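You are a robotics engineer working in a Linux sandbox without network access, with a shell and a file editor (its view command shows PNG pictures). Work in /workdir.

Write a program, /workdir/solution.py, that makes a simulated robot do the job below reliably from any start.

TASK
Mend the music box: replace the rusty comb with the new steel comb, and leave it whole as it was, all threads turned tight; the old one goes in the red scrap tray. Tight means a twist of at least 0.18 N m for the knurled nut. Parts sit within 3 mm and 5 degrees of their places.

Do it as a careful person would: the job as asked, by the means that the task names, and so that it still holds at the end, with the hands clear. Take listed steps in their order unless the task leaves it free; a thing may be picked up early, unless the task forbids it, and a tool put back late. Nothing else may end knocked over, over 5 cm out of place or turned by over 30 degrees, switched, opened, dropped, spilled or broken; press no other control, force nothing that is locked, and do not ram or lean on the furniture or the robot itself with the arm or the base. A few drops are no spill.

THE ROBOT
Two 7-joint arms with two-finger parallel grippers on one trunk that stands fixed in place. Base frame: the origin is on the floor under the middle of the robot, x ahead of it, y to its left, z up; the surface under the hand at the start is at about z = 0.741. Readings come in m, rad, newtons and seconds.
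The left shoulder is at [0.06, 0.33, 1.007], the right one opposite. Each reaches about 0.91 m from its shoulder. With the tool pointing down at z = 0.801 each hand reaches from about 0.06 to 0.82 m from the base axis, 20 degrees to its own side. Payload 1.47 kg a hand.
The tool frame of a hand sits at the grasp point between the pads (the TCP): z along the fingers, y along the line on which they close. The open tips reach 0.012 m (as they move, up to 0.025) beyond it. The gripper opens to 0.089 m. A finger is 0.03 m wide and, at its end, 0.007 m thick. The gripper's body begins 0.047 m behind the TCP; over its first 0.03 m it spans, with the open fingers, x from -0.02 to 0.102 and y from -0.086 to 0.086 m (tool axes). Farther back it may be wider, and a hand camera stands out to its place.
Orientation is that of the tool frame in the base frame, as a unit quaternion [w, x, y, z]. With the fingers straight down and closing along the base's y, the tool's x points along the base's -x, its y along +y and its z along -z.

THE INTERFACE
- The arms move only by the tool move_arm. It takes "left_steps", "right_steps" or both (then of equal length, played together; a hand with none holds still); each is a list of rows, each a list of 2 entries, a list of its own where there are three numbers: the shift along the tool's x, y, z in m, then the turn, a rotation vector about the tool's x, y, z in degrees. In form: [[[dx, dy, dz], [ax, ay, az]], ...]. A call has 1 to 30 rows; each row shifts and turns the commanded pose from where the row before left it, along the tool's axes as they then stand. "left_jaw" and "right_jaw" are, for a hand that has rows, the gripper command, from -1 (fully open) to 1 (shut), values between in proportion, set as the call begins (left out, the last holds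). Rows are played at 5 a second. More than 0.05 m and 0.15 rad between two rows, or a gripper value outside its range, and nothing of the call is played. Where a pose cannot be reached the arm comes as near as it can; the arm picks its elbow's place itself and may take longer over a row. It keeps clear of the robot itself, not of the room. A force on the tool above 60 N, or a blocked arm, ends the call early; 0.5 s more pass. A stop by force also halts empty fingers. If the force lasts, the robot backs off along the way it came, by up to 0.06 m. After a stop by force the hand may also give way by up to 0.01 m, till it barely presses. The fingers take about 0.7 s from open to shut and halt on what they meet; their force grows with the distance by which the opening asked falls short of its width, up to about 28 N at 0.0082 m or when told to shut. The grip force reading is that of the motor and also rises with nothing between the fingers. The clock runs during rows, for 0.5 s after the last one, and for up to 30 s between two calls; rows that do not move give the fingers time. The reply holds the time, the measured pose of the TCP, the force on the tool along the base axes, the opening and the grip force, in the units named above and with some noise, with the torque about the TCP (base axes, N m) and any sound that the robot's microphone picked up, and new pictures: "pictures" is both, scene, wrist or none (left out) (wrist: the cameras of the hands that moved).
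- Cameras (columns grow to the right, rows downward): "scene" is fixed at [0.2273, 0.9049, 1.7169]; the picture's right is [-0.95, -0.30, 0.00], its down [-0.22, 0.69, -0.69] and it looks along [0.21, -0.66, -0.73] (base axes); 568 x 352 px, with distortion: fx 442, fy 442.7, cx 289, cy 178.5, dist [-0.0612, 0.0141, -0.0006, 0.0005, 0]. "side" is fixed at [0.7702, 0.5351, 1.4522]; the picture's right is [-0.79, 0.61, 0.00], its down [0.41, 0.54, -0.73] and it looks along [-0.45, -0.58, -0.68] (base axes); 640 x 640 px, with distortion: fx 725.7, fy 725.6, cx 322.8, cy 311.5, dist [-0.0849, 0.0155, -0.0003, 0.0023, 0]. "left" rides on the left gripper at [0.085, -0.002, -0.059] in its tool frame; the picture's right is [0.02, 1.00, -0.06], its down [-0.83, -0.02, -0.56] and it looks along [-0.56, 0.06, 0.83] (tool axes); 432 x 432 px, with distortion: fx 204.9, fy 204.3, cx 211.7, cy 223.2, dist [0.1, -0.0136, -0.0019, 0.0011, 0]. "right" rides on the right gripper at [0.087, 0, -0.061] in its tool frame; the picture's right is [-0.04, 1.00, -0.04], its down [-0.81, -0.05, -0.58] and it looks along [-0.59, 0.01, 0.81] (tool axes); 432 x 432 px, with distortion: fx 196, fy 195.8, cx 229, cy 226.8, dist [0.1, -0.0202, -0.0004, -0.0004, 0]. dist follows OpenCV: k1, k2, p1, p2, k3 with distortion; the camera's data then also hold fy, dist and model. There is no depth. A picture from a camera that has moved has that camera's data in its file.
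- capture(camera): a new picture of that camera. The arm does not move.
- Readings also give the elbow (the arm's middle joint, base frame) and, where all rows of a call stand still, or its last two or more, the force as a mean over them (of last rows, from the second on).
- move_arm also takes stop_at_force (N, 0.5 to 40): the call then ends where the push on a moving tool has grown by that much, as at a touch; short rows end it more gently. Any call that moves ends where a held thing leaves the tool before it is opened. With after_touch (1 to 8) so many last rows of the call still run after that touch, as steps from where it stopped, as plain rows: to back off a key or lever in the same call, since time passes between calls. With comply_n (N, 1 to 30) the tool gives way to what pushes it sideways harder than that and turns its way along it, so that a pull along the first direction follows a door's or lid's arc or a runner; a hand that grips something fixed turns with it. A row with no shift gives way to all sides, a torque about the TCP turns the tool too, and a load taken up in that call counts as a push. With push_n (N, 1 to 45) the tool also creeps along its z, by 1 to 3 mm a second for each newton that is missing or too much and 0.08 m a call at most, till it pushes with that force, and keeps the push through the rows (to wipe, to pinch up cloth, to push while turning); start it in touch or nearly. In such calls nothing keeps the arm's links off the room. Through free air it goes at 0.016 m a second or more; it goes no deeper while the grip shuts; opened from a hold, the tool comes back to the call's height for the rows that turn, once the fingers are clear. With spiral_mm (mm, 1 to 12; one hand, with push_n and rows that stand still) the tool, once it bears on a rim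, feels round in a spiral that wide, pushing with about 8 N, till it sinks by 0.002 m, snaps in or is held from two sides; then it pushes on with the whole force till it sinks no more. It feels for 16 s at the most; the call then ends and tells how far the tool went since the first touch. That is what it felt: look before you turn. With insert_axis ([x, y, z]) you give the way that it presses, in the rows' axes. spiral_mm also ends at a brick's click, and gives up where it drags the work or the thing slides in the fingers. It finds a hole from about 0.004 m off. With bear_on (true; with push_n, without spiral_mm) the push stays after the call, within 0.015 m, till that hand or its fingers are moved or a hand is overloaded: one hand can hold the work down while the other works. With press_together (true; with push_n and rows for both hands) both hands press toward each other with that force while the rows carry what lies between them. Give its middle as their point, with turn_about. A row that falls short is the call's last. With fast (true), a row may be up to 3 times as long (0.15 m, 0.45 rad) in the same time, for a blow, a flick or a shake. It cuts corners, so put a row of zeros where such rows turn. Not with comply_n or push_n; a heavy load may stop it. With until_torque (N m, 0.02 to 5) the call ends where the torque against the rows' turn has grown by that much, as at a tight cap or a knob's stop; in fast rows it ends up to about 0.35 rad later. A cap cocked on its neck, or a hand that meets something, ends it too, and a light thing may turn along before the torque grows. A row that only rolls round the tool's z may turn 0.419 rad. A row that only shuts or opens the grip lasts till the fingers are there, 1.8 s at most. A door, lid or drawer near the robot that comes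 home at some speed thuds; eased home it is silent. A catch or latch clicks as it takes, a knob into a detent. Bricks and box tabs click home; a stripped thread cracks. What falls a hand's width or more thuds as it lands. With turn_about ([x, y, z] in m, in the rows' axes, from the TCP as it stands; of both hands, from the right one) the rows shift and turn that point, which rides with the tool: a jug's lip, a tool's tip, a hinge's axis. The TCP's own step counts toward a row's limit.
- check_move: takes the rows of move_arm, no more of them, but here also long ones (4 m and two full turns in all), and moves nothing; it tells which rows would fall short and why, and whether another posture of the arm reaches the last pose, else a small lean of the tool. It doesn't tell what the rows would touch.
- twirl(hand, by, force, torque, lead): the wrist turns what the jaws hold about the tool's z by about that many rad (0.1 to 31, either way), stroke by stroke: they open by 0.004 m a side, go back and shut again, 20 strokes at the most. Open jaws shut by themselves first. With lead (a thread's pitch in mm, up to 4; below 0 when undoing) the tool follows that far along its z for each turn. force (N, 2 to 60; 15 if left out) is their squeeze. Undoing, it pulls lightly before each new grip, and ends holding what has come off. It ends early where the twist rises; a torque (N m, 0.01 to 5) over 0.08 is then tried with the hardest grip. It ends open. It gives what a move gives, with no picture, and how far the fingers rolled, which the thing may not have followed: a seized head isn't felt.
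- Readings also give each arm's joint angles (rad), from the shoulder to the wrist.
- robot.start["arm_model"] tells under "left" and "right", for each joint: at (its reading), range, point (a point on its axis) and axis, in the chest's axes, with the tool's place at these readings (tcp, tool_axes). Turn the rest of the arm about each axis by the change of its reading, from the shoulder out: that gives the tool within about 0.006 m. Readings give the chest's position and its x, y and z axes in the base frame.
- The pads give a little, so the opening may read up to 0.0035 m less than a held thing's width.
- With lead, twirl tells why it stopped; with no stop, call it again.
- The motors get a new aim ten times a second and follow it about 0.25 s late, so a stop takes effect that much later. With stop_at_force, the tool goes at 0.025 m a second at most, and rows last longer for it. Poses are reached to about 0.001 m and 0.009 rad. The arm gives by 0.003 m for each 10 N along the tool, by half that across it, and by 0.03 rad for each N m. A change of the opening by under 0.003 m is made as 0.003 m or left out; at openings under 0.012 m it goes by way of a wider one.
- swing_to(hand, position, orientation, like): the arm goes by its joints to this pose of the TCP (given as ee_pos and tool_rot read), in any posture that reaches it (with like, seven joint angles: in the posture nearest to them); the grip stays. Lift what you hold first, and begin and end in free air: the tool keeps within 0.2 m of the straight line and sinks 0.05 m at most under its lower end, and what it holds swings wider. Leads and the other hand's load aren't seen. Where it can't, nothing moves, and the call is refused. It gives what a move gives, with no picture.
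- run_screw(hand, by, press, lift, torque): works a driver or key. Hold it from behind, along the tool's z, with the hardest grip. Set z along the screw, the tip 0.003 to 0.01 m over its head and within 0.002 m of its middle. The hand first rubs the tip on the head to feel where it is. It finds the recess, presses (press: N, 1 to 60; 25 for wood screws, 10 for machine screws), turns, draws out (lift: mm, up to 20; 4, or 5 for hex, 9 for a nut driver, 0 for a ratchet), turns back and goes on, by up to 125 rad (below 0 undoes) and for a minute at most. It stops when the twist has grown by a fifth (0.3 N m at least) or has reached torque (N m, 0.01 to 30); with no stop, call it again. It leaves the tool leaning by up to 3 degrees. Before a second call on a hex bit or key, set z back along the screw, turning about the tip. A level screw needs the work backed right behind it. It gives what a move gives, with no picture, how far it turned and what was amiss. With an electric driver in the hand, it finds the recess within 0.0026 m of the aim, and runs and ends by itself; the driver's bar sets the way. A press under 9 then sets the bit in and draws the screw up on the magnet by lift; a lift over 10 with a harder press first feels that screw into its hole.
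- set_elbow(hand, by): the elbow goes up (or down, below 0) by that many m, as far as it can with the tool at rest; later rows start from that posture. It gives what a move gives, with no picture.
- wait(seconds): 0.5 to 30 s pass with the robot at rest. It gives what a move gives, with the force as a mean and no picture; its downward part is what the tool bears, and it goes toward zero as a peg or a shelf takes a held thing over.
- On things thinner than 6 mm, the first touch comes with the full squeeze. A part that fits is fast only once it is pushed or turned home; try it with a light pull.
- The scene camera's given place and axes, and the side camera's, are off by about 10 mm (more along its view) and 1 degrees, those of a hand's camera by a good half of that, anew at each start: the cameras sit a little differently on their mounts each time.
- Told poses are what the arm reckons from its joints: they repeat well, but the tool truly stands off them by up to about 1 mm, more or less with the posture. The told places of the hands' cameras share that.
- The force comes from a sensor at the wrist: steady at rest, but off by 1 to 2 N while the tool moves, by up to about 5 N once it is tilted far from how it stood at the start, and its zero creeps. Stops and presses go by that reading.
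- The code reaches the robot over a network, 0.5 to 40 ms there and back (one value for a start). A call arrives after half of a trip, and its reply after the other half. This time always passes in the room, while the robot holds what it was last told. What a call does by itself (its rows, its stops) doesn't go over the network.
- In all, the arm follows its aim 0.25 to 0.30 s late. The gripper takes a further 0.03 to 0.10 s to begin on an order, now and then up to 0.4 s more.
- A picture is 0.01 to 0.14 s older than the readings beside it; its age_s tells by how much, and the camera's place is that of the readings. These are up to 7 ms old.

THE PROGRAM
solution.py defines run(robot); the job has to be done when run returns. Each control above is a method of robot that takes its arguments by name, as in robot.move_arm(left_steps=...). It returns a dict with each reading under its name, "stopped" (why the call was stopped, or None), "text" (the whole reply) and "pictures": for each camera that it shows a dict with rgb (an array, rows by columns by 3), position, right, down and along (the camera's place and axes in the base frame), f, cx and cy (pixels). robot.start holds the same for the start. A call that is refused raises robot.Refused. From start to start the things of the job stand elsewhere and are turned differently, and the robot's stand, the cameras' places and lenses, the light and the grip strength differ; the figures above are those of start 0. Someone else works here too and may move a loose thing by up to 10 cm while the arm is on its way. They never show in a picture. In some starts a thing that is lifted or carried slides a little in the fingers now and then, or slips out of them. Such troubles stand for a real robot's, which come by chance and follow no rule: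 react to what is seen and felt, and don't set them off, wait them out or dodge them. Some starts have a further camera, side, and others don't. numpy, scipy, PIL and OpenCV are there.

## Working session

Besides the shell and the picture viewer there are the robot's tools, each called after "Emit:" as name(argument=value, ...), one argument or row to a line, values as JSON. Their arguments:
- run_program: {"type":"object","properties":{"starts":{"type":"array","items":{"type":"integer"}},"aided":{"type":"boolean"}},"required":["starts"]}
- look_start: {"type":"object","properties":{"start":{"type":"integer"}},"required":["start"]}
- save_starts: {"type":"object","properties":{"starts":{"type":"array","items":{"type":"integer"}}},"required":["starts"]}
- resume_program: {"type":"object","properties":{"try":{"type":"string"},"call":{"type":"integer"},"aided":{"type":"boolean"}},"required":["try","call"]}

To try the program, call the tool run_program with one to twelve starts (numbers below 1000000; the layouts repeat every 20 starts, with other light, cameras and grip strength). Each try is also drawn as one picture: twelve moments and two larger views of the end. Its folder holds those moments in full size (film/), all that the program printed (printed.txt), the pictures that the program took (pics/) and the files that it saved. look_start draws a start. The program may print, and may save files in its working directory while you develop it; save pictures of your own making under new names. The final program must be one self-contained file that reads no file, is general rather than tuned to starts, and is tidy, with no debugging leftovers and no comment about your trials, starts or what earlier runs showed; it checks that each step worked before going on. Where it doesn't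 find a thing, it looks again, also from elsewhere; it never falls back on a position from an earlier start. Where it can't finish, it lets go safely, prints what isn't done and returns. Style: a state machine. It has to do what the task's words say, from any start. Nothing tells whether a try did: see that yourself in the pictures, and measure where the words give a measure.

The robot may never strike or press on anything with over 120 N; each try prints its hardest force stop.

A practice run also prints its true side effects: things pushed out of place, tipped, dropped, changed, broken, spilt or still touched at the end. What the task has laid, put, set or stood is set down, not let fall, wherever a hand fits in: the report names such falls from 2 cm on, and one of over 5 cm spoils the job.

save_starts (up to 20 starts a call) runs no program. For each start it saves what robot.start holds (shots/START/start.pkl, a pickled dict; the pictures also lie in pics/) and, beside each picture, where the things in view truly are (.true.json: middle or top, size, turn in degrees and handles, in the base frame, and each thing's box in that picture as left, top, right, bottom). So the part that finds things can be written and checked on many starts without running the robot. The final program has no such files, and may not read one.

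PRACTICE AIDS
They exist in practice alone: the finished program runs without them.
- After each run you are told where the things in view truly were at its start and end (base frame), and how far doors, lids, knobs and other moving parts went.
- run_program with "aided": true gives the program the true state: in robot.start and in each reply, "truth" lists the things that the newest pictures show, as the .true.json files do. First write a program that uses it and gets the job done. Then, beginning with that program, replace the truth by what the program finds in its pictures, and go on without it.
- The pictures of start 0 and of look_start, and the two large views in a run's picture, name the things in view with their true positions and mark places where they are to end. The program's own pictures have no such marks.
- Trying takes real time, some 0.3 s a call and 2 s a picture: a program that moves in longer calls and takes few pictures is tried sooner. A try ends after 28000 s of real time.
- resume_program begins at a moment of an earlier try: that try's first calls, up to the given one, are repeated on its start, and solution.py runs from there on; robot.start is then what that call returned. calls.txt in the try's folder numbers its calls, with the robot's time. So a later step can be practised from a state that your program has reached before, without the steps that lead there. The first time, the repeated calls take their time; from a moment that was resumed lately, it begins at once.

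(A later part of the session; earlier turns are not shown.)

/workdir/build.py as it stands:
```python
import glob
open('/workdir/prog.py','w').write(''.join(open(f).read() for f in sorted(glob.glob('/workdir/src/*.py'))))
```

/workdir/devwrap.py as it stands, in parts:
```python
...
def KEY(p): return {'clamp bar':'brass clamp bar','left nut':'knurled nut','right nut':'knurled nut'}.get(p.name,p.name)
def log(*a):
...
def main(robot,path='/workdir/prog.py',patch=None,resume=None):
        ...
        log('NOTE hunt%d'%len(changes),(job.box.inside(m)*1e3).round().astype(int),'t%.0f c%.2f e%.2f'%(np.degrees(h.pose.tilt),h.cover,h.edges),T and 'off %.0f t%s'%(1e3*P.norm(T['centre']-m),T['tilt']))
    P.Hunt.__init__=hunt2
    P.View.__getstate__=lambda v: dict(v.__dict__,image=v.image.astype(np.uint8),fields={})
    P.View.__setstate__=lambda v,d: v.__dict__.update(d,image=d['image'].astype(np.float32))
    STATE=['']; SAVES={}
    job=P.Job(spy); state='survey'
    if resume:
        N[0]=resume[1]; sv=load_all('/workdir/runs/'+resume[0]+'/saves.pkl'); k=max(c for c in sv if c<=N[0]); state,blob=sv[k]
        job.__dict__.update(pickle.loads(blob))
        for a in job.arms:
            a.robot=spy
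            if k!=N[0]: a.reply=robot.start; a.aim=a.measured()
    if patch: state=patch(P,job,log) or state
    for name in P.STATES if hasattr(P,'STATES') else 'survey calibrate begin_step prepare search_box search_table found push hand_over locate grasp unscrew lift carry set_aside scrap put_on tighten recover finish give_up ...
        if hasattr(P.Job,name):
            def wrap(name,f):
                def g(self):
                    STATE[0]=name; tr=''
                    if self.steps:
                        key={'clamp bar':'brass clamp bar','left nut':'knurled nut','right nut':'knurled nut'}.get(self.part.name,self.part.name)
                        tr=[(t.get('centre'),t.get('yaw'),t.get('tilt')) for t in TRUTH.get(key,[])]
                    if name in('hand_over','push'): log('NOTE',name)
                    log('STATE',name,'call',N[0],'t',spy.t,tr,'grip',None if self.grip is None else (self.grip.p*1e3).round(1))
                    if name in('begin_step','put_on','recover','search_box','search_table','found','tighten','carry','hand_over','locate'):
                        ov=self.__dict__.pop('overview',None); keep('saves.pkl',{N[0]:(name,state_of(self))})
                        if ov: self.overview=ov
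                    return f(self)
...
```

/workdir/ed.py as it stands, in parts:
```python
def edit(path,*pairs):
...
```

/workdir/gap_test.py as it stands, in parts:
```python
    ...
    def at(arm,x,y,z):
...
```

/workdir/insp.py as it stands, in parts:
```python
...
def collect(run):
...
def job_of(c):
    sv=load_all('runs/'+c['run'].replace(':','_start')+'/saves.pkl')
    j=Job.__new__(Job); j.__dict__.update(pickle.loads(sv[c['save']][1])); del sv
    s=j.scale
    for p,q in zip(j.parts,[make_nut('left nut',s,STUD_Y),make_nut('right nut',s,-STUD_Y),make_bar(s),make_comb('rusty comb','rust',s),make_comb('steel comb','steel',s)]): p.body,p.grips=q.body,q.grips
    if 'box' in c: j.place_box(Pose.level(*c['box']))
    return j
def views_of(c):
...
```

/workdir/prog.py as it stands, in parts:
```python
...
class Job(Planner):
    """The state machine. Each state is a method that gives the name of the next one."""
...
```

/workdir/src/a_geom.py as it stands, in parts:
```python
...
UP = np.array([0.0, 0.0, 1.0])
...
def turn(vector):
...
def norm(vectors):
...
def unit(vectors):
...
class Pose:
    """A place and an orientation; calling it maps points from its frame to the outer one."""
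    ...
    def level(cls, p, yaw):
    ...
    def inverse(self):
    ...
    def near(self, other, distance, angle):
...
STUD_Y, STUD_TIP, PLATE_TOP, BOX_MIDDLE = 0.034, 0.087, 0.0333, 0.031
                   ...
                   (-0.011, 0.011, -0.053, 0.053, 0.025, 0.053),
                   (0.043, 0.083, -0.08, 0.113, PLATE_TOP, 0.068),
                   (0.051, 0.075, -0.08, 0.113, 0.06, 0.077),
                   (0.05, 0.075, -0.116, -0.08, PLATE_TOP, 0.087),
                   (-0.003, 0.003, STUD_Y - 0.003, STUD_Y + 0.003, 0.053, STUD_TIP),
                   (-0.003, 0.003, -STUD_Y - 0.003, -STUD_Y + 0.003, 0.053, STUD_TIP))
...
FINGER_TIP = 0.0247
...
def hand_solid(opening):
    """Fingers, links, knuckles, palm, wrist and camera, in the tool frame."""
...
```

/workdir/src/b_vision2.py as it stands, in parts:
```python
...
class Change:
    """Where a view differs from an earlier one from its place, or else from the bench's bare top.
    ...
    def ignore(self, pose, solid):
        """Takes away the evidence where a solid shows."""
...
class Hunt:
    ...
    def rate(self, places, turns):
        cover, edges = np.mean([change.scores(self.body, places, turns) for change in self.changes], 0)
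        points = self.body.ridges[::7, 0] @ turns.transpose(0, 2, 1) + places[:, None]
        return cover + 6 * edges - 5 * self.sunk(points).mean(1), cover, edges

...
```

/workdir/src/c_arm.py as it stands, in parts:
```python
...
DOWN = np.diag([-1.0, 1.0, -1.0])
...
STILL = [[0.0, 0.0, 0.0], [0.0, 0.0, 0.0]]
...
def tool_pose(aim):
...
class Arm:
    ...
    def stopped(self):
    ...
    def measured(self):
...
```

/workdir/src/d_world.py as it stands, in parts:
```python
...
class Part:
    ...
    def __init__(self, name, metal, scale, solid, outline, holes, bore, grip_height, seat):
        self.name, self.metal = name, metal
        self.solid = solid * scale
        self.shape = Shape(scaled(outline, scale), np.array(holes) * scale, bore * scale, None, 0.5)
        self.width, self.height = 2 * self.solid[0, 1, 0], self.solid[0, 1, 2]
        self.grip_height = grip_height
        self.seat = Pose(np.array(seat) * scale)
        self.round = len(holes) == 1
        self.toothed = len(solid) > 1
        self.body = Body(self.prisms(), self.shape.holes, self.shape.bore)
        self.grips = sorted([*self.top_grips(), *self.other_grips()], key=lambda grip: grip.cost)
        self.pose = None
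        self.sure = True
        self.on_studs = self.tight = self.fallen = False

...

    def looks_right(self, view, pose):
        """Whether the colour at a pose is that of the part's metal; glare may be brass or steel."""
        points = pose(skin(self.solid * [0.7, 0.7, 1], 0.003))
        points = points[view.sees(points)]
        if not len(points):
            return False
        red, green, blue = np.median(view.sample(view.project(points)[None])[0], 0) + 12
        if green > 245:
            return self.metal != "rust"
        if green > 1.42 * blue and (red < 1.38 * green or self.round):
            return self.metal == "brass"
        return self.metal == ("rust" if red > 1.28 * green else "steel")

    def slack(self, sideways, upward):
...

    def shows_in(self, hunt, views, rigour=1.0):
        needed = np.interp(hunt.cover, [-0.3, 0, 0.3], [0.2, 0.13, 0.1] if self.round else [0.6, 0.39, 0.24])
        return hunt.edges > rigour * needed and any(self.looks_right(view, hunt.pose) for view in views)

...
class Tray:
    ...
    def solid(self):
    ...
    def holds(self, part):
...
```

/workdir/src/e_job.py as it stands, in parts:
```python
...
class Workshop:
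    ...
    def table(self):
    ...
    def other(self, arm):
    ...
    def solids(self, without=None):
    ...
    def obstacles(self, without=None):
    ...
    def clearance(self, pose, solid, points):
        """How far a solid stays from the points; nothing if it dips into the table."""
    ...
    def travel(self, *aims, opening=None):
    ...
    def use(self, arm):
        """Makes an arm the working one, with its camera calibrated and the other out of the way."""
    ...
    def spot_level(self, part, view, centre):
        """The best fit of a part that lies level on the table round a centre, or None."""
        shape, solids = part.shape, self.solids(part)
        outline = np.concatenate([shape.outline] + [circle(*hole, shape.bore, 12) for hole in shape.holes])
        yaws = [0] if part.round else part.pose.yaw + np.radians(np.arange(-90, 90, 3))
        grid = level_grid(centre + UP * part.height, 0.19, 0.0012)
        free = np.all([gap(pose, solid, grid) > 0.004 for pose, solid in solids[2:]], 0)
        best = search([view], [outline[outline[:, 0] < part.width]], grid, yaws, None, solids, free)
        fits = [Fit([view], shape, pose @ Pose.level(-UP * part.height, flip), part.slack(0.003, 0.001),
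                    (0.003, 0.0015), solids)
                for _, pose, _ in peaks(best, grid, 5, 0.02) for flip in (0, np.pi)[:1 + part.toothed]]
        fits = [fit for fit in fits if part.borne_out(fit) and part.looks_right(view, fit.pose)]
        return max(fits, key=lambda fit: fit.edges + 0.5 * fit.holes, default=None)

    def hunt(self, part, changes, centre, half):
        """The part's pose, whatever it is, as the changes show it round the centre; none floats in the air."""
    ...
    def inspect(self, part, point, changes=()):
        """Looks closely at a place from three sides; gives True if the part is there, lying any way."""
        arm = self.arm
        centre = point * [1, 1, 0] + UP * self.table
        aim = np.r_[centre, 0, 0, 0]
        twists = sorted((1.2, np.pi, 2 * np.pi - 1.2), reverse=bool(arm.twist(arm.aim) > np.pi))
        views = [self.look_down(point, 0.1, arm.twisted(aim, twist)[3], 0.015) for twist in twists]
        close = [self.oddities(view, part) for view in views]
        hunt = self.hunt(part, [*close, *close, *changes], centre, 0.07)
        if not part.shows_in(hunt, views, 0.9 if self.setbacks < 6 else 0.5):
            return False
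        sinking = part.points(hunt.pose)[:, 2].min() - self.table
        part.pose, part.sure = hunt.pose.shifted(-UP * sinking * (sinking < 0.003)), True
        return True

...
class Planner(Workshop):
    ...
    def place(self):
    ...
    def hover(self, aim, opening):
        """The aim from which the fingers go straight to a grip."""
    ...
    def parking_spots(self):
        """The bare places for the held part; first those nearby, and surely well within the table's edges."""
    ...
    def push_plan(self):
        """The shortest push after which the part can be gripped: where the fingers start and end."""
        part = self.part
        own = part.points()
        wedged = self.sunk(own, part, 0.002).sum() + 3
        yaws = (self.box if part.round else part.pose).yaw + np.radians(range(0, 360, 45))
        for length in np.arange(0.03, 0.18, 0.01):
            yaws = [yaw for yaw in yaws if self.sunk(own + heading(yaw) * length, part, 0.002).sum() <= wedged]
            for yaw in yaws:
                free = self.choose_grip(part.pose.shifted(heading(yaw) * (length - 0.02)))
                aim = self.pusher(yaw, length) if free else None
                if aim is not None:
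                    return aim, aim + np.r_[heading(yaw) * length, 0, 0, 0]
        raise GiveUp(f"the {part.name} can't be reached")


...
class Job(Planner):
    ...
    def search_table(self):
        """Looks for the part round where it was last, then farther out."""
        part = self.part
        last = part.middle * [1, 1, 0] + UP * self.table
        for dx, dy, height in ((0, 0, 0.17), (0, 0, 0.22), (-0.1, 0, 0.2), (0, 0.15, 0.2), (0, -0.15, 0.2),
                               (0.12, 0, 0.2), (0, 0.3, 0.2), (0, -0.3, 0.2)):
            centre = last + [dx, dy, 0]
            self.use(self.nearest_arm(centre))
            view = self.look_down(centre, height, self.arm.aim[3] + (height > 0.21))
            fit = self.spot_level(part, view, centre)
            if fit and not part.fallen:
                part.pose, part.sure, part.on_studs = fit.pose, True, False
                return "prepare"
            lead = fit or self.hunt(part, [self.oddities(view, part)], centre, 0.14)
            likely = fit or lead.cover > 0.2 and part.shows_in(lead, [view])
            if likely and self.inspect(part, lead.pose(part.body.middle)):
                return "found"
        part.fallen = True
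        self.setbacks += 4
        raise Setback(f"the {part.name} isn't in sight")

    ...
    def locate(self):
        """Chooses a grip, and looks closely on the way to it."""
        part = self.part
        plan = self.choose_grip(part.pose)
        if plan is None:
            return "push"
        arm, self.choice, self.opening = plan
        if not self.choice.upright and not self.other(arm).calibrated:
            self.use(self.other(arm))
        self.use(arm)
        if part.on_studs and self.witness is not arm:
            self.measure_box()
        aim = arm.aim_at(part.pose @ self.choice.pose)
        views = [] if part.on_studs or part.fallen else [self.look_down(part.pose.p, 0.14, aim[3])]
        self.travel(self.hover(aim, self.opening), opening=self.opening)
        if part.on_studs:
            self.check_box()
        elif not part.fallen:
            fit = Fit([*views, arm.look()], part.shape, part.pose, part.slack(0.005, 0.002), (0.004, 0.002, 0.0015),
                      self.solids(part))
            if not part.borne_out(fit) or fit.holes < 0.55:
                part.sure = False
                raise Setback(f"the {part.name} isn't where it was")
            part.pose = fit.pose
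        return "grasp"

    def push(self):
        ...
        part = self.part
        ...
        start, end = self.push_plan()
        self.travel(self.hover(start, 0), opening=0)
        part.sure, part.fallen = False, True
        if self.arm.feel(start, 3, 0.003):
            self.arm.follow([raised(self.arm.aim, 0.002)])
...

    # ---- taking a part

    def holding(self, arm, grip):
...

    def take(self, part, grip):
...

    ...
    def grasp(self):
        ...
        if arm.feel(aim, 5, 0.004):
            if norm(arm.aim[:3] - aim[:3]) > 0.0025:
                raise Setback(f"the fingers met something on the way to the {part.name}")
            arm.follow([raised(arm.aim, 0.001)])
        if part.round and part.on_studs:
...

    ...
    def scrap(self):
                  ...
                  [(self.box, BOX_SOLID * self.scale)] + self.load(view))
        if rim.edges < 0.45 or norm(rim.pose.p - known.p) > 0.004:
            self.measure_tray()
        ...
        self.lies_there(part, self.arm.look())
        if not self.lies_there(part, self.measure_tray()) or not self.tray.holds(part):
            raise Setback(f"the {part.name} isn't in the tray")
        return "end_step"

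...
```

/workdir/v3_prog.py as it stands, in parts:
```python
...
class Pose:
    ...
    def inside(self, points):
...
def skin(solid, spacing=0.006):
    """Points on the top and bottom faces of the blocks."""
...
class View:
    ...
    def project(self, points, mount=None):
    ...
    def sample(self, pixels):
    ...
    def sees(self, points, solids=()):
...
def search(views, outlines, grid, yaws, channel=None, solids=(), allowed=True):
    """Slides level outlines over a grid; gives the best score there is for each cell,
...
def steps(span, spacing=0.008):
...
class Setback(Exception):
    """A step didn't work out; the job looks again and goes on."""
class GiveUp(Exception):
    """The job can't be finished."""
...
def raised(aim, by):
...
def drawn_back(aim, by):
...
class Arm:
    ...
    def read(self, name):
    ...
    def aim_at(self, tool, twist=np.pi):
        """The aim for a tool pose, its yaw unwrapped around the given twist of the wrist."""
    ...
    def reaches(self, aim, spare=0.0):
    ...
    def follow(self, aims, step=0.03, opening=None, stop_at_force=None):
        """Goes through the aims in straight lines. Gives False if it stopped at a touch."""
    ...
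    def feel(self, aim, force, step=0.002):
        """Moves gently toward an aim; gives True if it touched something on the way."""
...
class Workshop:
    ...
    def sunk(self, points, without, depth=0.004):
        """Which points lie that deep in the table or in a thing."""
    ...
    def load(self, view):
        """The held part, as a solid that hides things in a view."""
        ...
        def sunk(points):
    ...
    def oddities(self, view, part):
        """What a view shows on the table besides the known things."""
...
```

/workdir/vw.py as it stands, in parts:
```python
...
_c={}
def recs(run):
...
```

```bash
cd /workdir && cat ed.py
cat > /tmp/e1.py <<'E'
from ed import edit
edit('a_geom.py',
("""                   (0.043, 0.083, -0.08, 0.113, PLATE_TOP, 0.068),
                   (0.051, 0.075, -0.08, 0.113, 0.06, 0.077),
                   (0.05, 0.075, -0.116, -0.08, PLATE_TOP, 0.087),
""","""                   (0.043, 0.083, -0.08, 0.113, 0.046, 0.068),
                   (0.051, 0.075, -0.08, 0.113, 0.038, 0.077),
                   (0.05, 0.075, -0.116, -0.08, PLATE_TOP, 0.087),
                   (0.047, 0.079, -0.08, -0.0625, 0.025, 0.046),
                   (0.047, 0.079, 0.0625, 0.113, 0.025, 0.046),
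"""))
edit('d_world.py',
("""    def looks_right(self, view, pose):""","""    def looks_right(self, view, pose, solids):"""),
("points = points[view.sees(points)]","points = points[view.sees(points, solids)]"),
("""    def shows_in(self, hunt, views, rigour=1.0):""","""    def shows_in(self, hunt, views, solids, rigour=1.0):"""),
("self.looks_right(view, hunt.pose) for","self.looks_right(view, hunt.pose, solids) for"))
edit('e_job.py',
("part.looks_right(view, fit.pose)]","part.looks_right(view, fit.pose, solids)]"),
("part.shows_in(hunt, views, 0.9 if","part.shows_in(hunt, views, self.solids(part), 0.9 if"),
("part.shows_in(lead, [view])","part.shows_in(lead, [view], self.solids(part))"),
("""        if rim.edges < 0.45 or norm(rim.pose.p - known.p) > 0.004:""","""        if self.setbacks or rim.edges < 0.45 or not rim.pose.near(known, 0.004, 0.06):"""),
("""            if norm(arm.aim[:3] - aim[:3]) > 0.0025:
""","""            if norm(arm.aim[:3] - aim[:3]) > 0.0025:
                part.fallen = not part.on_studs
"""),
("""not self.tray.holds(part):
            raise""","""not self.tray.holds(part):
            part.sure, part.fallen = False, True
            raise"""),
("""        raise GiveUp(f"the {part.name} can't be reached")
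""","""        self.setbacks += 3
        raise Setback(f"the {part.name} can't be reached")

    def pincer(self, arm):
        \"\"\"The aim from which an arm's shut fingers press on its end of a long part, or None.\"\"\"
        part, points = self.part, self.obstacles(self.part)
        x, y, _ = axis = part.pose.R[:, 1] * np.sign(part.pose.R[1, 1])
        if part.round or y < 0.7:
            return None
        end = Pose.level(part.pose(UP * part.height / 2) + arm.sign * axis * part.solid[0, 1, 1], np.arctan2(-x, y))
        slant = turn([-0.3 * arm.sign, 0, 0]) @ turn(UP * np.pi) @ DOWN
        for rise, offset in product((-0.001, 0.001), (0, 0.004, -0.004, 0.008, -0.008, 0.012, -0.012)):
            tool = end @ Pose((offset, 0.013 * arm.sign, rise), slant) @ Pose(-UP * FINGER_TIP)
            if self.clearance(tool, hand_solid(0), points) > 0.0005 and arm.reaches(arm.aim_at(tool)):
                return arm.aim_at(tool)
        return None

    def pinched_shift(self):
        \"\"\"How far both hands carry the part between them to a bare place.\"\"\"
        middle = np.mean([drawn_back(arm.aim, -FINGER_TIP)[:3] for arm in self.arms], 0)
        points = self.obstacles()[::4, :2]
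        for spot in self.parking_spots():
            aims = [arm.aim + np.r_[spot - middle, 0, 0, 0] for arm in self.arms]
            under_hands = np.linspace(*(drawn_back(aim, 0.1) for aim in aims), 8)
            if (all(arm.reaches(aim) for arm, aim in zip(self.arms, aims))
                    and self.bench.at(self.bench.room, under_hands).min() > 0.03
                    and norm(points - under_hands[:, None, :2]).min() > 0.06):
                return spot - middle
        raise Setback(f"there is no room for the {self.part.name}")
"""),
("""        if plan is None:
            return "push"
""","""        if plan is None:
            part.sure, part.fallen = False, True
            on_box = part.middle[2] > self.table + 0.03
            return "pinch" if on_box and self.setbacks % 4 < 3 and self.pincers() else "push"
"""),
("""        part.sure, part.fallen = False, True
        if self.arm.feel(start""","""        if self.arm.feel(start"""),
("""    # ---- taking a part
""","""    def pinch(self):
        \"\"\"Lifts a long part out of a gap in the box between both hands, and lays it on the table.\"\"\"
        part = self.part
        for arm, aim in zip(self.arms, self.pincers()):
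            if arm is self.arms[0]:
                self.use(arm)
            self.arm = arm
            self.travel(self.hover(aim, 0), opening=0)
            if arm.feel(aim, 3, 0.003):
                arm.follow([raised(arm.aim, 0.0015)])
        together(self.arms, np.zeros(3), push_n=12, press_together=True)
        self.take(part, part.pose.inverse() @ self.arm.tool)
        shift = self.pinched_shift()
        rise = UP * (0.15 + shift[2])
        together(self.arms, -0.004 * unit(part.pose.R[:, 0] * [1, 1, 0]) * part.toothed)
        together(self.arms, rise, stop_at_force=12)
        if not self.arm.stopped:
            together(self.arms, shift * [1, 1, 0])
            together(self.arms, -0.142 * UP, stop_at_force=5)
        for arm in self.arms:
            arm.follow([arm.aim + [0, 0.01 * arm.sign, 0, 0, 0, 0]], step=0.003)
        raise Setback(f"the {part.name} had to be lifted clear")

    # ---- taking a part
"""))
E
python3 - <<'E'
import sys; sys.path.insert(0,'/workdir')
exec(open('/tmp/e1.py').read())
E
```

```text
def edit(path,*pairs):
    s=open('/workdir/src/'+path).read()
    for a,b in pairs:
        if isinstance(a,tuple):
            i=s.index(a[0]); j=s.index(a[1],i+1) if a[1] else len(s); s=s[:i]+b+s[j:]
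        else:
            assert s.count(a)==1,(s.count(a),a); s=s.replace(a,b)
    open('/workdir/src/'+path,'w').write(s)
```

```bash
cd /workdir && cat > /tmp/e2.py <<'E'
from ed import edit
edit('e_job.py',
(("    def pincer(self, arm):","    def pinched_shift"),'''    def pincer(self, arm):
        """The aim from which an arm's shut fingers press on its end of a long part, or None."""
        part, points = self.part, self.obstacles(self.part)
        x, y, _ = axis = part.pose.R[:, 1] * np.sign(part.pose.R[1, 1])
        if part.round or y < 0.7:
            return None
        end = Pose.level(part.pose(UP * part.height / 2) + arm.sign * axis * part.length / 2, np.arctan2(-x, y))
        slant = turn([-0.3 * arm.sign, 0, 0]) @ turn(UP * np.pi) @ DOWN
        for rise, offset in product((-0.001, 0.001), (0, 0.004, -0.004, 0.008, -0.008, 0.012, -0.012)):
            tool = end @ Pose((offset, 0.013 * arm.sign, rise), slant) @ Pose(-UP * FINGER_TIP)
            if self.clearance(tool, hand_solid(0), points) > 0.0005 and arm.reaches(arm.aim_at(tool)):
                return arm.aim_at(tool)
        return None

'''),
("""            on_box = part.middle[2] > self.table + 0.03
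            return "pinch" if on_box and self.setbacks % 4 < 3 and self.pincers() else "push"
""","""            pinchable = part.middle[2] > self.table + 0.03 and all(self.pincer(arm) is not None for arm in self.arms)
            return "pinch" if pinchable and self.setbacks % 4 < 3 else "push"
"""),
(("    def pinch(self):","    # ---- taking a part"),'''    def pinch(self):
        """Lifts a long part out of a gap in the box between both hands, and lays it on the table."""
        part, (left, right) = self.part, self.arms
        for arm in (self.arm, self.other(self.arm)):
            self.arm, aim = arm, self.pincer(arm)
            self.travel(self.hover(aim, 0), opening=0)
            if arm.feel(aim, 3, 0.003):
                arm.follow([raised(arm.aim, 0.0015)])
        together(self.arms, np.zeros(3), push_n=12, press_together=True)
        if abs(norm(left.tool.p - right.tool.p) - part.length - 0.023) < 0.007:
            self.take(part, part.pose.inverse() @ self.arm.tool)
            shift = self.pinched_shift()
            together(self.arms, -0.004 * part.toothed * unit(part.pose.R[:, 0] * [1, 1, 0]))
            if together(self.arms, UP * (shift[2] + 0.15), stop_at_force=12):
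                together(self.arms, shift * [1, 1, 0])
                together(self.arms, -UP * 0.143, stop_at_force=5)
        for arm in self.arms:
            arm.follow([arm.aim + [0, 0.01 * arm.sign, 0, 0, 0, 0]], step=0.003)
        raise Setback(f"the {part.name} had to be lifted clear")

'''))
edit('d_world.py',("self.width, self.height = 2 * self.solid[0, 1, 0], self.solid[0, 1, 2]","self.width, self.length, self.height = np.ptp(self.solid[0], axis=0)"))
open('/workdir/src/c_arm.py','a').write('''

def together(arms, shift, **options):
    """Moves both hands by the same shift; gives False if they were stopped."""
    count = int(np.clip(norm(shift) / 0.008, 5, 30))
    rows = {f"{arm.side}_steps": [[(shift @ tool_pose(arm.aim).R / count).tolist(), STILL[1]]] * count for arm in arms}
    reply = arms[0].robot.move_arm(**rows, **options)
    for arm in arms:
        arm.reply = reply
        arm.aim = arm.measured()
    return not reply["stopped"]
''')
E
python3 - <<'E'
import sys; sys.path.insert(0,'/workdir')
exec(open('/tmp/e2.py').read())
s=open('devwrap.py').read()
s=s.replace("found push hand_over","found push pinch hand_over").replace("if name in('hand_over','push')","if name in('hand_over','push','pinch')")
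s=s.replace("        job.__dict__.update(pickle.loads(blob))\n","        job.__dict__.update(pickle.loads(blob))\n        for p in job.parts: p.length=2*p.solid[0,1,1]\n")
open('devwrap.py','w').write(s)
s=open('insp.py').read().replace("p.body,p.grips=q.body,q.grips","p.body,p.grips,p.length=q.body,q.grips,q.length"); open('insp.py','w').write(s)
E
python3 build.py; cat t26.py
```

```text
from t20 import *
def one(k):
    j,part,close,changes,centre=setup(k); odd=[j.oddities(v,part) for v in close]
    h=j.hunt(part,[*odd,*odd,*changes],centre,.07); mid=h.pose(part.body.middle)
    c,e=np.mean([o.scores(part.body,mid[None],h.pose.R[None]) for o in odd],0)[:,0]
    s='%d %s%s t%.0f c%.2f e%.2f | c%.2f e%.2f %s'%(k,part.name.split()[1][0],'' if changes else '*',np.degrees(h.pose.tilt),h.cover,h.edges,c,e,'OK' if part.shows_in(h,close) else 'no' if any(part.looks_right(v,h.pose) for v in close) else 'col')
    v=close[1]; r=part.body.ridges; pts=h.pose(r[:,0]+part.body.middle); vis=(((r[:,2:]@h.pose.R.T)*(v.camera().p-pts)[:,None]).sum(-1)>0).any(1)
    im=cv2.getRectSubPix(draw(v,pts[vis]),(230,230),tuple(map(float,np.clip(v.project(mid)*2,0,860)))); cv2.putText(im,str(k),(2,14),0,.5,(255,255,255),1); return s.replace('0.','.'),im
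if __name__=='__main__':
    from multiprocessing import Pool
    with Pool(2) as p: R=p.map(one,list(map(int,sys.argv[1:])) or range(len(C)),1)
    pickle.dump(R,open('t26.pkl','wb')); print('; '.join(s for s,_ in R))
```

```bash
cd /workdir && for r in 028_start156 028_start158 027_start121; do grep -E "^STATE (search_box|push)|NOTE drop" runs/$r/log.txt | tail -3 | cut -c1-110; done
cat > res_test.py <<'E'
import sys,re; sys.path.insert(0,'/workdir')
import devwrap, numpy as np
CASES=open('/workdir/res_cases.txt').read().split()
def patch(P,job,log):
    def end_step(self):
        self.steps.clear(); return 'finish'
    P.Job.end_step=end_step; job.setbacks=1
def run(robot):
    best=(9e9,)
    for c in CASES:
        run,call=c.split('@')
        t=float(re.search(r'#%s ([\d.]+)'%call,open('/workdir/runs/'+run+'/log.txt').read())[1])
        best=min(best,(abs(t-robot.start['t']),run,int(call)))
    devwrap.main(robot,patch=patch,resume=best[1:])
E
cp res_test.py solution.py; echo "028_start140@299" > res_cases.txt
```

```text
NOTE drop steel comb [ -0.   0. 104.]
STATE search_box call 401 t 1194.6 [([0.593, 0.073, 0.806], -89.0, 126)] grip [ 0.5  0.  30.3]
STATE push call 419 t 1236.3 [([0.593, 0.073, 0.806], -89.0, 126)] grip [ 0.5  0.  30.3]
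NOTE drop clamp bar [45. 40. 88.]
STATE search_box call 299 t 1076.4 [([0.42, 0.155, 0.809], -61.0, 83)] grip [ 0.2 -0.5 27.2]
STATE push call 317 t 1117.6 [([0.42, 0.155, 0.809], -61.0, 83)] grip [ 0.2 -0.5 27.2]
NOTE drop rusty comb [-5. -6.]
STATE search_box call 317 t 1077.8 [([0.365, -0.002, 0.784], -107.0, 0)] grip [ 0.6 -0.6 30.3]
STATE push call 346 t 1156.9 [([0.365, -0.002, 0.784], -107.0, 0)] grip [ 0.6 -0.6 30.3]
```

Emit:
resume_program(
  try="028_start140",
  call=299,
  aided=true,
)

```text
start 140: the program ran to its end; ended at 1523 s after 184 calls; force stops 0; side effects: none; picture: runs/031_start140/film.png
truly, at the start (base frame, m): cylinder music box middle [0.435, 0.052, 0.787], turned -74.0 degrees; steel comb middle [0.318, 0.243, 0.747], turned -75.0 degrees; brass clamp bar middle [0.405, 0.044, 0.815], turned -74.0 degrees; knurled nut middle [0.395, 0.078, 0.829], turned 66.0 degrees; knurled nut middle [0.415, 0.009, 0.83], turned -101.0 degrees; rusty comb middle [0.421, 0.048, 0.803], turned -74.0 degrees; red scrap tray top [0.442, -0.266, 0.745], turned -87.0 degrees; red scrap tray middle [0.442, -0.266, 0.751], turned -87.0 degrees; leaflet middle [0.713, -0.015, 0.87], turned -103.0 degrees
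truly, at the end (base frame, m): cylinder music box middle [0.435, 0.052, 0.787], turned -74.0 degrees; steel comb middle [0.318, 0.243, 0.747], turned -74.0 degrees; brass clamp bar middle [0.385, 0.364, 0.746], turned -15.0 degrees; knurled nut middle [0.476, -0.385, 0.749], turned -168.0 degrees; knurled nut middle [0.411, 0.29, 0.749], turned -79.0 degrees; rusty comb middle [0.444, 0.057, 0.785], turned -72.0 degrees; red scrap tray top [0.442, -0.266, 0.745], turned -87.0 degrees; red scrap tray middle [0.442, -0.266, 0.751], turned -87.0 degrees
rusty comb into the tray, steel comb onto the studs, clamp b
```

```bash
cd /workdir; python3 sm.py 031 | cut -c1-1500
```

```text
== 031_start140 316 hunt6 [42 2 42] t3 c.00 e.38 off 1 t0|322 hunt12 [8 1 43] t0 c-.03 e.33 off 34 t0|329 hunt12 [8 1 43] t0 c-.03 e.34 off 34 t0|331 hunt1 [52 17 110] t90 c.00 e.37 off 69 t0|333 hunt1 [82 14 112] t76 c-.00 e.49 off 80 t0|335 hunt1 [-40 -19 62] t87 c.00 e.57 off 87 t0|337 hunt1 [-26 214 8] t0 c.28 e.66 off 226 t0|343 hunt1 [-95 -283 26] t90 c.00 e.46 off 316 t0|345 hunt1 [-22 -69 59] t58 c-.02 e.32 off 96 t0|351 hunt1 [-34 365 91] t121 c.00 e.30 off 374 t0|356 hunt1 [-8 -312 48] t70 c.00 e.48 off 317 t0|356 search_table: rusty comb isn't in sight|376 hunt6 [42 2 42] t5 c.00 e.38 off 1 t0|382 hunt12 [42 2 43] t0 c.00 e.33 off 1 t0|389 hunt12 [8 1 43] t0 c-.03 e.34 off 34 t0|391 hunt1 [-7 21 100] t66 c-.07 e.49 off 77 t0|393 hunt1 [61 5 129] t98 c.00 e.46 off 88 t0|395 hunt1 [-42 72 43] t89 c.00 e.59 off 110 t0|397 hunt1 [-24 214 12] t0 c.27 e.52 off 225 t0|403 hunt1 [147 -153 33] t128 c.00 e.48 off 187 t0|405 hunt1 [140 -129 94] t65 c.00 e.42 off 171 t0|411 hunt1 [-31 371 93] t122 c.00 e.29 off 380 t0|416 hunt1 [-7 -307 43] t67 c.00 e.46 off 312 t0|416 search_table: rusty comb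 isn't in sight|436 hunt6 [42 2 42] t6 c.00 e.37 off 2 t0|442 hunt12 [37 1 60] t136 c-.07 e.22 off 17 t0|449 hunt12 [8 1 44] t0 c-.03 e.34 off 35 t0|456 hunt1 [17 1 64] t7 c.00 e.36 off 32 t0|458 hunt1 [-30 -17 77] t99 c.00 e.49 off 81 t0|460 hunt1 [-55 154 53] t95 c.14 e.39 off 181 t0|462 hunt1 [-26 213 10] t0 c.26 e.66 off 225 t0|467 hunt1 [2 -290 41] t112 c-.02 e.42 off 294 t0|469 hunt
```

```bash
cd /workdir && sed -n 1,16p t20.py; python3 - <<'E'
import pickle,collections
C=pickle.load(open('/workdir/insp.pkl','rb')); print(len(C),collections.Counter(c['run'][:3] for c in C))
E
du -sh runs; df -h /workdir | tail -1
```

```text
from insp import *
import prog,os
C=pickle.load(open('insp.pkl','rb'))
def setup(k):
    c=C[k]; j=job_of(c); part=j.part; close,trip=views_of(c)
    changes=[Change(v,j.table+PLATE_TOP,j.solids(part),e) for v,e in zip(trip,j.reference)]
    for ch in changes: ch.ignore(j.origin,part.solid)
    centre=np.mean([v.tool.p for v in close],0)*[1,1,0]+UP*j.table
    import vw; vw._c.clear()
    return j,part,close,changes,centre
if __name__=='__main__':
  for k in (0,1,23,25,47,54,58,60):
    j,part,close,changes,centre=setup(k); odd=[j.oddities(v,part) for v in close]; o=str(k)
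    for col in (.25,.32,.4,.5):
        prog.COLLAR=col; b=make_nut('n',j.scale,0).body; sunk=lambda p:j.sunk(p,part)
        h=Hunt(b,odd,changed_places(odd+changes,centre,.04,sunk),[],sunk); o+=' | %.2f t%.0f c%.2f e%.3f'%(col,np.degrees(h.pose.tilt),h.cover,h.edges)
73 Counter({'023': 66, '025': 7})
23G	runs
/dev/vda        252G   24G   58G  30% /
```

```bash
cd /workdir && python3 - <<'E'
from ed import edit
edit('b_vision2.py',("        points = self.body.ridges[::7, 0] @ turns.transpose(0, 2, 1) + places[:, None]\n","        points = np.r_[self.body.ridges[::11, 0], self.body.facets[::11, 0]] @ turns.transpose(0, 2, 1)\n"),
("self.sunk(points).mean(1), cover","self.sunk(points + places[:, None]).mean(1), cover"))
E
python3 build.py; cat > t31.py <<'E'
"""all inspect cases with truth labels -> t31.pkl"""
from insp import *
import glob,vw,os
from devwrap import KEY
cv2.setNumThreads(1)
def run_one(run):
    out=[]
    for c in collect(run):
        try: j=job_of(c)
        except KeyError: continue
        part=j.part; close,trip=views_of(c); R=recs(run)
        changes=[Change(v,j.table+PLATE_TOP,j.solids(part),e) for v,e in zip(trip,j.reference)]
        for ch in changes: ch.ignore(j.origin,part.solid)
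        centre=np.mean([v.tool.p for v in close],0)*[1,1,0]+UP*j.table
        odd=[j.oddities(v,part) for v in close]
        h=j.hunt(part,[*odd,*odd,*changes],centre,.07); mid=h.pose(part.body.middle)
        T=[t for x in sorted(x for x in R if x<=c['call'])[-3:] for t in R[x]['truth'] or [] if t['name']==KEY(part)]
        T=min(T,key=lambda t:norm(t['centre']-mid),default=None)
        pts=h.pose(part.body.facets[:,0]+part.body.middle)
        out.append(dict(case=c,kind=part.name.split()[1],metal=part.metal,pose=h.pose,c=h.cover,e=h.edges,off=T and norm(T['centre']-mid)*1e3,ttilt=T and T['tilt'],tilt=np.degrees(h.pose.tilt),
            seen=np.mean([v.sees(pts,j.solids(part)) for v in close]),col=any(part.looks_right(v,h.pose,j.solids(part)) for v in close),at=j.box.inside(mid)*1e3))
    vw._c.clear(); return out
if __name__=='__main__':
    from multiprocessing import Pool
    runs=[os.path.basename(d).replace('_start',':') for r in sys.argv[1:] for d in sorted(glob.glob('runs/%s*'%r.replace(':','_start')))]
    with Pool(2,maxtasksperchild=1) as p: R=sum(p.map(run_one,runs,1),[])
    pickle.dump(R,open('t31.pkl','wb')); print(len(R))
E
export OMP_NUM_THREADS=1 OPENBLAS_NUM_THREADS=1; time python3 t31.py 031 028 027 026
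```

```text
Still running in the background as job /tmp/bash_jobs.1000/b40abb9e1bcc (pid 8225).
```

```bash
cd /workdir && cat /tmp/bash_jobs.1000/b40abb9e1bcc/std*; cat > t32.py <<'E'
from vw import *
R=pickle.load(open('t31.pkl','rb'))
for kind in ('nut','bar','comb'):
    rows=[]
    for k,r in enumerate(R):
        if r['kind']!=kind: continue
        need=np.interp(r['c'],[-0.3,0,0.3],[0.2,0.13,0.1] if kind=='nut' else [0.6,0.39,0.24])
        dt=99 if r['ttilt'] is None else abs(r['tilt']-r['ttilt']); dt=min(dt,abs(180-r['tilt']-(r['ttilt'] or 0))) if kind=='bar' else dt
        good=r['off'] is not None and r['off']<7 and dt<25
        rows.append((good,r['e']/need*r['col'],k,r))
    def f(x): r=x[3]; return '%s@%d q%.2f c%.2f e%.2f s%.2f t%.0f/%s o%s%s'%(r['case']['run'][1:],r['case']['call'],x[1],r['c'],r['e'],r['seen'],r['tilt'],r['ttilt'],r['off'] and round(r['off']),'' if r['col'] else ' col')
    G=sorted([x for x in rows if x[0]],key=lambda x:x[1]); B=sorted([x for x in rows if not x[0]],key=lambda x:-x[1])
    print(kind,len(G),len(B)); print(' weakest true:','; '.join(map(f,G[:9])).replace('0.','.')); print(' strongest false:','; '.join(map(f,B[:9])).replace('0.','.'))
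E
python3 t32.py
```

```text
real	19m43.844s
user	37m34.814s
sys	0m44.715s
233
nut 81 63
 weakest true: 27:122@328 q.51 c.04 e.06 s.94 t90/90 o1; 27:122@275 q.54 c.04 e.07 s.93 t90/90 o1; 27:122@269 q.75 c.04 e.09 s.90 t90/90 o1; 27:135@350 q.82 c.14 e.10 s1.00 t90/90 o1; 27:135@240 q.88 c.15 e.10 s.99 t90/90 o2; 27:135@295 q.92 c.15 e.10 s1.00 t90/90 o2; 27:135@181 q.93 c.15 e.11 s1.00 t90/90 o2; 26:130@802 q.93 c.13 e.11 s.95 t90/90 o2; 27:135@344 q.96 c.15 e.11 s.99 t90/90 o2
 strongest false: 26:126@99 q2.39 c.33 e.24 s1.00 t180/None oNone; 27:128@265 q2.23 c.51 e.22 s1.00 t180/None oNone; 26:135@187 q2.16 c.46 e.22 s.98 t180/None oNone; 26:122@115 q2.01 c.28 e.21 s1.00 t180/None oNone; 26:123@120 q1.55 c.40 e.16 s1.00 t180/None oNone; 28:158@238 q1.52 c.36 e.15 s1.00 t180/None oNone; 28:141@469 q1.22 c.52 e.12 s1.00 t105/0 o327; 26:124@168 q1.16 c.35 e.12 s.99 t120/53 o8; 26:124@162 q1.11 c.39 e.11 s1.00 t120/53 o8
bar 27 15
 weakest true: 28:145@637 q.99 c.23 e.27 s.95 t86/86 o2; 28:158@317 q1.07 c.15 e.34 s.88 t84/83 o1; 28:145@339 q1.11 c.40 e.27 s.88 t0/0 o1; 28:154@499 q1.15 c.37 e.28 s.92 t90/90 o1; 28:145@741 q1.20 c.19 e.35 s1.00 t90/90 o2; 26:135@290 q1.23 c.59 e.30 s.94 t0/178 o2; 28:145@300 q1.25 c.63 e.30 s.97 t0/0 o1; 28:143@273 q1.38 c.18 e.41 s.99 t0/0 o1; 28:147@240 q1.39 c.63 e.33 s.89 t0/0 o2
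 strongest false: 26:126@392 q.64 c-.10 e.30 s.92 t80/180 o809; 26:126@337 q.59 c-.20 e.31 s.84 t84/180 o813; 28:145@294 q.00 c.00 e.31 s.20 t0/0 o182 col; 28:145@333 q.00 c.00 e.31 s.18 t0/0 o206 col; 28:145@731 q.00 c.24 e.15 s.95 t90/90 o184 col; 28:146@217 q.00 c.00 e.30 s.35 t8/0 o303 col; 28:147@234 q.00 c-.00 e.25 s.18 t0/0 o274 col; 28:152@274 q.00 c.00 e.30 s.18 t4/0 o293 col; 28:154@223 q.00 c.00 e.27 s.42 t0/0 o309 col
comb 31 16
 weakest true: 31:140@329 q.00 c.00 e.34 s.60 t0/0 o1 col; 31:140@382 q.00 c.00 e.33 s.51 t0/0 o1 col; 31:140@442 q.00 c.00 e.33 s.50 t0/0 o1 col; 31:140@449 q.00 c.00 e.36 s.62 t8/0 o2 col; 28:140@322 q.00 c.00 e.34 s.58 t0/0 o1 col; 28:140@328 q.00 c.00 e.33 s.60 t0/0 o1 col; 28:140@381 q.00 c.00 e.34 s.58 t0/0 o1 col; 28:140@387 q.00 c.00 e.37 s.61 t7/0 o2 col; 28:152@372 q.91 c.10 e.31 s.91 t0/0 o2
 strongest false: 26:130@494 q1.79 c1.24 e.43 s1.00 t180/None oNone; 26:130@373 q1.10 c.18 e.33 s1.00 t90/None oNone; 26:130@399 q1.04 c.26 e.27 s1.00 t116/None oNone; 28:143@354 q.57 c-.05 e.24 s.99 t73/9 o309; 27:128@565 q.51 c-.21 e.28 s.95 t85/0 o835; 28:146@291 q.48 c-.04 e.20 s.99 t71/0 o378; 28:156@343 q.34 c-.00 e.13 s.83 t90/0 o349; 28:154@314 q.33 c-.00 e.13 s.83 t90/0 o282; 28:152@366 q.32 c-.05 e.14 s.97 t58/0 o78
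```

```bash
cd /workdir && cat > t33.py <<'E'
from insp import *
import vw
R=pickle.load(open('t31.pkl','rb')); out=[]; last=None
for r in R:
    if r['kind']=='nut': continue
    c=r['case']
    if c['run']!=last: vw._c.clear(); last=c['run']; n=0
    n+=1
    if c['run'].endswith('140') and r['metal']=='rust' and n>4: continue
    j=job_of(c); part=j.part; close,_=views_of(c); cols=[]
    for v in close:
        pts=r['pose'](skin(part.solid*[.7,.7,1],.003)); pts=pts[v.sees(pts,j.solids(part))]
        if len(pts): cols.append(np.median(v.sample(v.project(pts)[None])[0],0)+12)
    good=r['off'] is not None and r['off']<7
    out.append((r['metal'],good,c['run'][1:]+'@%d'%c['call'],' '.join('%d/%.2f/%.2f'%(g,rr/g,g/b) for rr,g,b in cols)))
for o in sorted(out): print(o[0][0],'T' if o[1] else 'F',o[2],o[3].replace('1.','.'))
E
python3 t33.py
```

```text
b F 26:126@276 84/.59/.41 75/.59/.36 84/.58/.36
b F 26:126@282 81/.58/.34 78/.60/.36 84/.58/.36
b F 26:126@331 76/.60/.40 72/.60/.39 78/.57/.35
b F 26:126@337 92/.23/2.34 109/.20/.50 109/.19/.52
b F 26:126@386 77/.59/.40 74/.61/.37 77/.58/.35
b F 26:126@392 111/.47/7.53 153/.28/3.78 163/.19/2.72
b F 26:135@284 89/.59/.48 93/.58/.50 108/.58/.47
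b F 28:145@294 
b F 28:145@333 
b F 28:145@731 65/.44/4.41 61/.41/.45 59/.45/.46
b F 28:146@217 104/.49/.58 97/.50/.58 104/.49/.53
b F 28:147@234 
b F 28:152@274 78/.65/.40 74/.65/.38 79/.68/.37
b F 28:154@223 92/.57/.46 92/.57/.46 97/.57/.44
b F 28:156@251 85/.65/.28 83/.65/.27 83/.64/.27
b T 26:123@290 207/.17/2.01 184/.28/2.21 89/.24/2.48
b T 26:123@591 91/.21/2.49 185/.28/2.22 225/.12/.88
b T 26:130@298 89/.23/2.27 218/.20/.96 144/.26/2.18
b T 26:130@631 236/.06/.72 200/.16/.92 81/.20/2.31
b T 26:135@290 93/.19/2.40 140/.22/2.30 103/.23/2.38
b T 27:120@263 233/.05/.69 203/.17/2.07 66/.18/2.36
b T 27:121@265 226/.04/.17 151/.27/2.12 79/.23/2.31
b T 27:124@274 203/.19/2.09 172/.37/2.71 73/.45/3.37
b T 27:124@300 199/.31/2.43 149/.39/2.71 82/.34/2.95
b T 27:128@342 187/.23/.77 222/.15/.61 72/.30/.96
b T 27:128@368 74/.29/.98 228/.06/.50 167/.29/.83
b T 27:133@221 141/.20/.84 131/.31/2.47 88/.29/2.31
b T 28:140@242 130/.12/2.14 250/0.97/.57 98/.06/2.38
b T 28:143@273 142/.21/2.25 177/.21/2.24 84/.16/2.47
b T 28:143@679 121/.24/2.33 222/0.99/.58 85/.17/2.44
b T 28:145@300 169/.32/2.64 206/.21/2.12 88/.31/2.89
b T 28:145@339 257/.03/.66 196/.28/2.33 83/.32/2.79
b T 28:145@610 68/.47/2.33 146/.30/2.02 94/.42/2.41
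b T 28:145@637 104/.36/2.63 75/.54/3.13 127/.28/2.14
b T 28:145@741 83/.27/.79 108/.32/.99 99/.30/.92
b T 28:146@454 90/.14/3.61 246/.08/2.66 237/.12/2.93
b T 28:147@240 86/.25/2.20 256/.04/.56 95/.29/2.10
b T 28:147@544 207/.21/.93 142/.24/2.00 118/.28/2.15
b T 28:151@386 115/.11/.61 112/.18/.99 83/.15/.72
b T 28:151@724 119/.14/.96 147/.12/.92 157/.10/.94
b T 28:154@499 116/.27/.92 236/.12/2.12 97/.25/2.13
b T 28:158@317 91/.22/2.47 138/.17/.96 108/.16/3.64
r F 26:130@373 37/.52/.41 32/.65/.45 52/.56/.34
r F 26:130@399 63/.59/.63 34/.65/.49 38/.63/.46
r F 28:143@354 122/.24/4.56 146/.24/4.25 95/.39/7.59
r F 28:146@291 215/.20/2.75 189/.25/3.79 105/.41/6.57
r F 28:151@522 98/.55/3.45 134/.44/3.13 100/.43/3.36
r F 28:152@366 59/.39/.39 69/.32/.15 54/.49/.47
r F 28:154@314 179/.30/2.99 220/.21/2.67 98/.40/3.84
r F 28:156@343 111/.40/2.65 210/.24/2.10 83/.47/3.05
r F 31:140@322 86/.34/.63 86/.35/.61 91/.33/2.18
r F 31:140@389 81/.34/.75 83/.34/.61 78/.35/.61
r T 26:123@360 71/.69/.50 69/.69/.51 72/.68/.50
r T 26:135@360 98/.60/.49 87/.58/.48 98/.58/.47
r T 27:120@316 72/.41/.29 76/.44/.33 77/.44/.35
r T 27:121@340 70/.64/.36 69/.63/.36 81/.63/.35
r T 27:121@346 76/.64/.35 74/.62/.35 75/.63/.35
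r T 27:128@433 67/.53/.21 65/.52/.22 75/.50/.25
r T 28:140@322 78/.32/.58 73/.32/.58 73/.31/.58
r T 28:140@328 80/.31/.56 79/.32/.56 81/.32/.57
r T 28:140@381 79/.33/.57 76/.32/.59 76/.31/.56
r T 28:145@432 81/.58/.29 65/.55/.29 74/.57/.31
r T 28:147@328 80/.53/.27 70/.60/.28 70/.55/.28
r T 28:151@487 76/.62/.45 71/.63/.48 75/.62/.46
r T 28:151@528 73/.61/.45 77/.64/.48 84/.63/.48
r T 28:152@372 76/.59/.34 68/.60/.34 67/.60/.34
r T 31:140@329 77/.32/.57 78/.32/.57 81/.32/.57
r T 31:140@382 88/.34/.61 76/.32/.61 81/.32/.58
s F 26:130@494 206/0.98/.05 222/0.98/.04 104/0.96/.13
s F 27:128@517 100/.55/3.44 153/.37/2.71 154/.36/2.81
s F 27:128@565 102/.27/.42 96/.22/.14 111/.55/3.64
s F 27:128@609 147/.37/2.85 143/.37/2.77 102/.56/3.63
s T 26:123@456 66/.14/.20 69/.13/.20 136/.07/.03
s T 26:123@481 215/.06/.01 172/.06/.00 101/.02/.08
s T 26:135@457 116/0.95/.08 244/0.99/.01 237/0.99/.01
s T 28:143@442 95/.03/.09 94/.01/.12 70/.15/.30
s T 28:143@467 85/.11/.26 97/0.99/.07 98/.01/.08
s T 28:143@497 139/0.99/0.95 219/.00/0.94 94/0.94/.00
s T 28:146@375 191/0.96/.05 257/0.97/.02 131/0.92/.11
s T 28:147@407 149/0.98/0.94 215/0.98/0.92 112/0.95/.00
s T 28:147@432 109/0.95/.00 219/0.97/0.93 131/0.98/0.95
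s T 28:151@619 114/0.84/.05 157/0.90/0.97 114/0.89/.03
s T 28:154@389 210/.05/.02 214/.05/.02 122/.02/.04
s T 28:156@419 102/.28/.49 72/.33/.55 113/.14/.13
```

```bash
cd /workdir && python3 - <<'E'
from ed import edit
edit('d_world.py',("""        if green > 1.42 * blue and (red < 1.38 * green or self.round):
            return self.metal == "brass"
        return self.metal == ("rust" if red > 1.28 * green else "steel")
""","""        if green > 1.42 * blue and ((red / green) ** 2 < green / blue or self.round):
            return self.metal == "brass"
        return self.metal == ("rust" if red > 1.55 * blue else "steel")
"""),("[0.6, 0.39, 0.24]","[0.55, 0.34, 0.22]"))
E
python3 build.py; echo "028_start140@299 028_start156@401 028_start158@299 027_start121@317" > res_cases.txt
```

```text
(no output)
```

Emit:
resume_program(
  try="028_start140",
  call=299,
  aided=true,
)

```text
start 140: the program ran to its end; ended at 1479 s after 162 calls; force stops 0; side effects: none; picture: runs/032_start140/film.png
truly, at the start (base frame, m): cylinder music box middle [0.435, 0.052, 0.787], turned -74.0 degrees; steel comb middle [0.318, 0.243, 0.747], turned -75.0 degrees; brass clamp bar middle [0.405, 0.044, 0.815], turned -74.0 degrees; knurled nut middle [0.395, 0.078, 0.829], turned 66.0 degrees; knurled nut middle [0.415, 0.009, 0.83], turned -101.0 degrees; rusty comb middle [0.421, 0.048, 0.803], turned -74.0 degrees; red scrap tray top [0.442, -0.266, 0.745], turned -87.0 degrees; red scrap tray middle [0.442, -0.266, 0.751], turned -87.0 degrees; leaflet middle [0.713, -0.015, 0.87], turned -103.0 degrees
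truly, at the end (base frame, m): cylinder music box middle [0.435, 0.053, 0.787], turned -74.0 degrees; steel comb middle [0.318, 0.243, 0.747], turned -74.0 degrees; brass clamp bar middle [0.385, 0.364, 0.746], turned -15.0 degrees; knurled nut middle [0.476, -0.385, 0.749], turned -168.0 degrees; knurled nut middle [0.411, 0.29, 0.749], turned -79.0 degrees; rusty comb middle [0.443, 0.06, 0.785], turned -72.0 degrees; red scrap tray top [0.442, -0.266, 0.745], turned -87.0 degrees; red scrap tray middle [0.442, -0.266, 0.751], turned -87.0 degrees; grooved post middle [0.321, -0.787, 0.783], turned -91.0 degrees
rusty comb into the tray, steel comb onto the studs, clamp b
```

```bash
cd /workdir; python3 sm.py 032 | cut -c1-1000
```

```text
== 032_start140 316 hunt6 [7 1 49] t164 c-.02 e.36 off 35 t0|322 hunt12 [7 1 50] t160 c-.01 e.32 off 36 t0|322 pinch|329 pinch: there is no room for rusty comb|353 hunt6 [7 3 50] t163 c-.03 e.35 off 36 t0|359 hunt12 [7 3 50] t159 c-.01 e.32 off 35 t0|359 pinch|366 pinch: there is no room for rusty comb|391 hunt6 [42 5 42] t5 c.01 e.38 off 2 t0|397 hunt12 [7 3 50] t160 c-.01 e.29 off 36 t0|403 hunt12 [7 3 50] t159 c-.01 e.33 off 35 t0|403 push|403 push: rusty comb can't be reached|424 hunt6 [7 3 49] t163 c-.03 e.36 off 35 t0|430 hunt12 [7 3 50] t159 c-.01 e.34 off 36 t0|430 push|430 push: rusty comb can't be reached|451 hunt6 [7 3 49] t164 c-.03 e.36 off 36 t0|457 hunt12 [7 3 49] t159 c-.01 e.33 off 36 t0|457 push|457 push: rusty comb can't be reached|457 NOT DONE
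```

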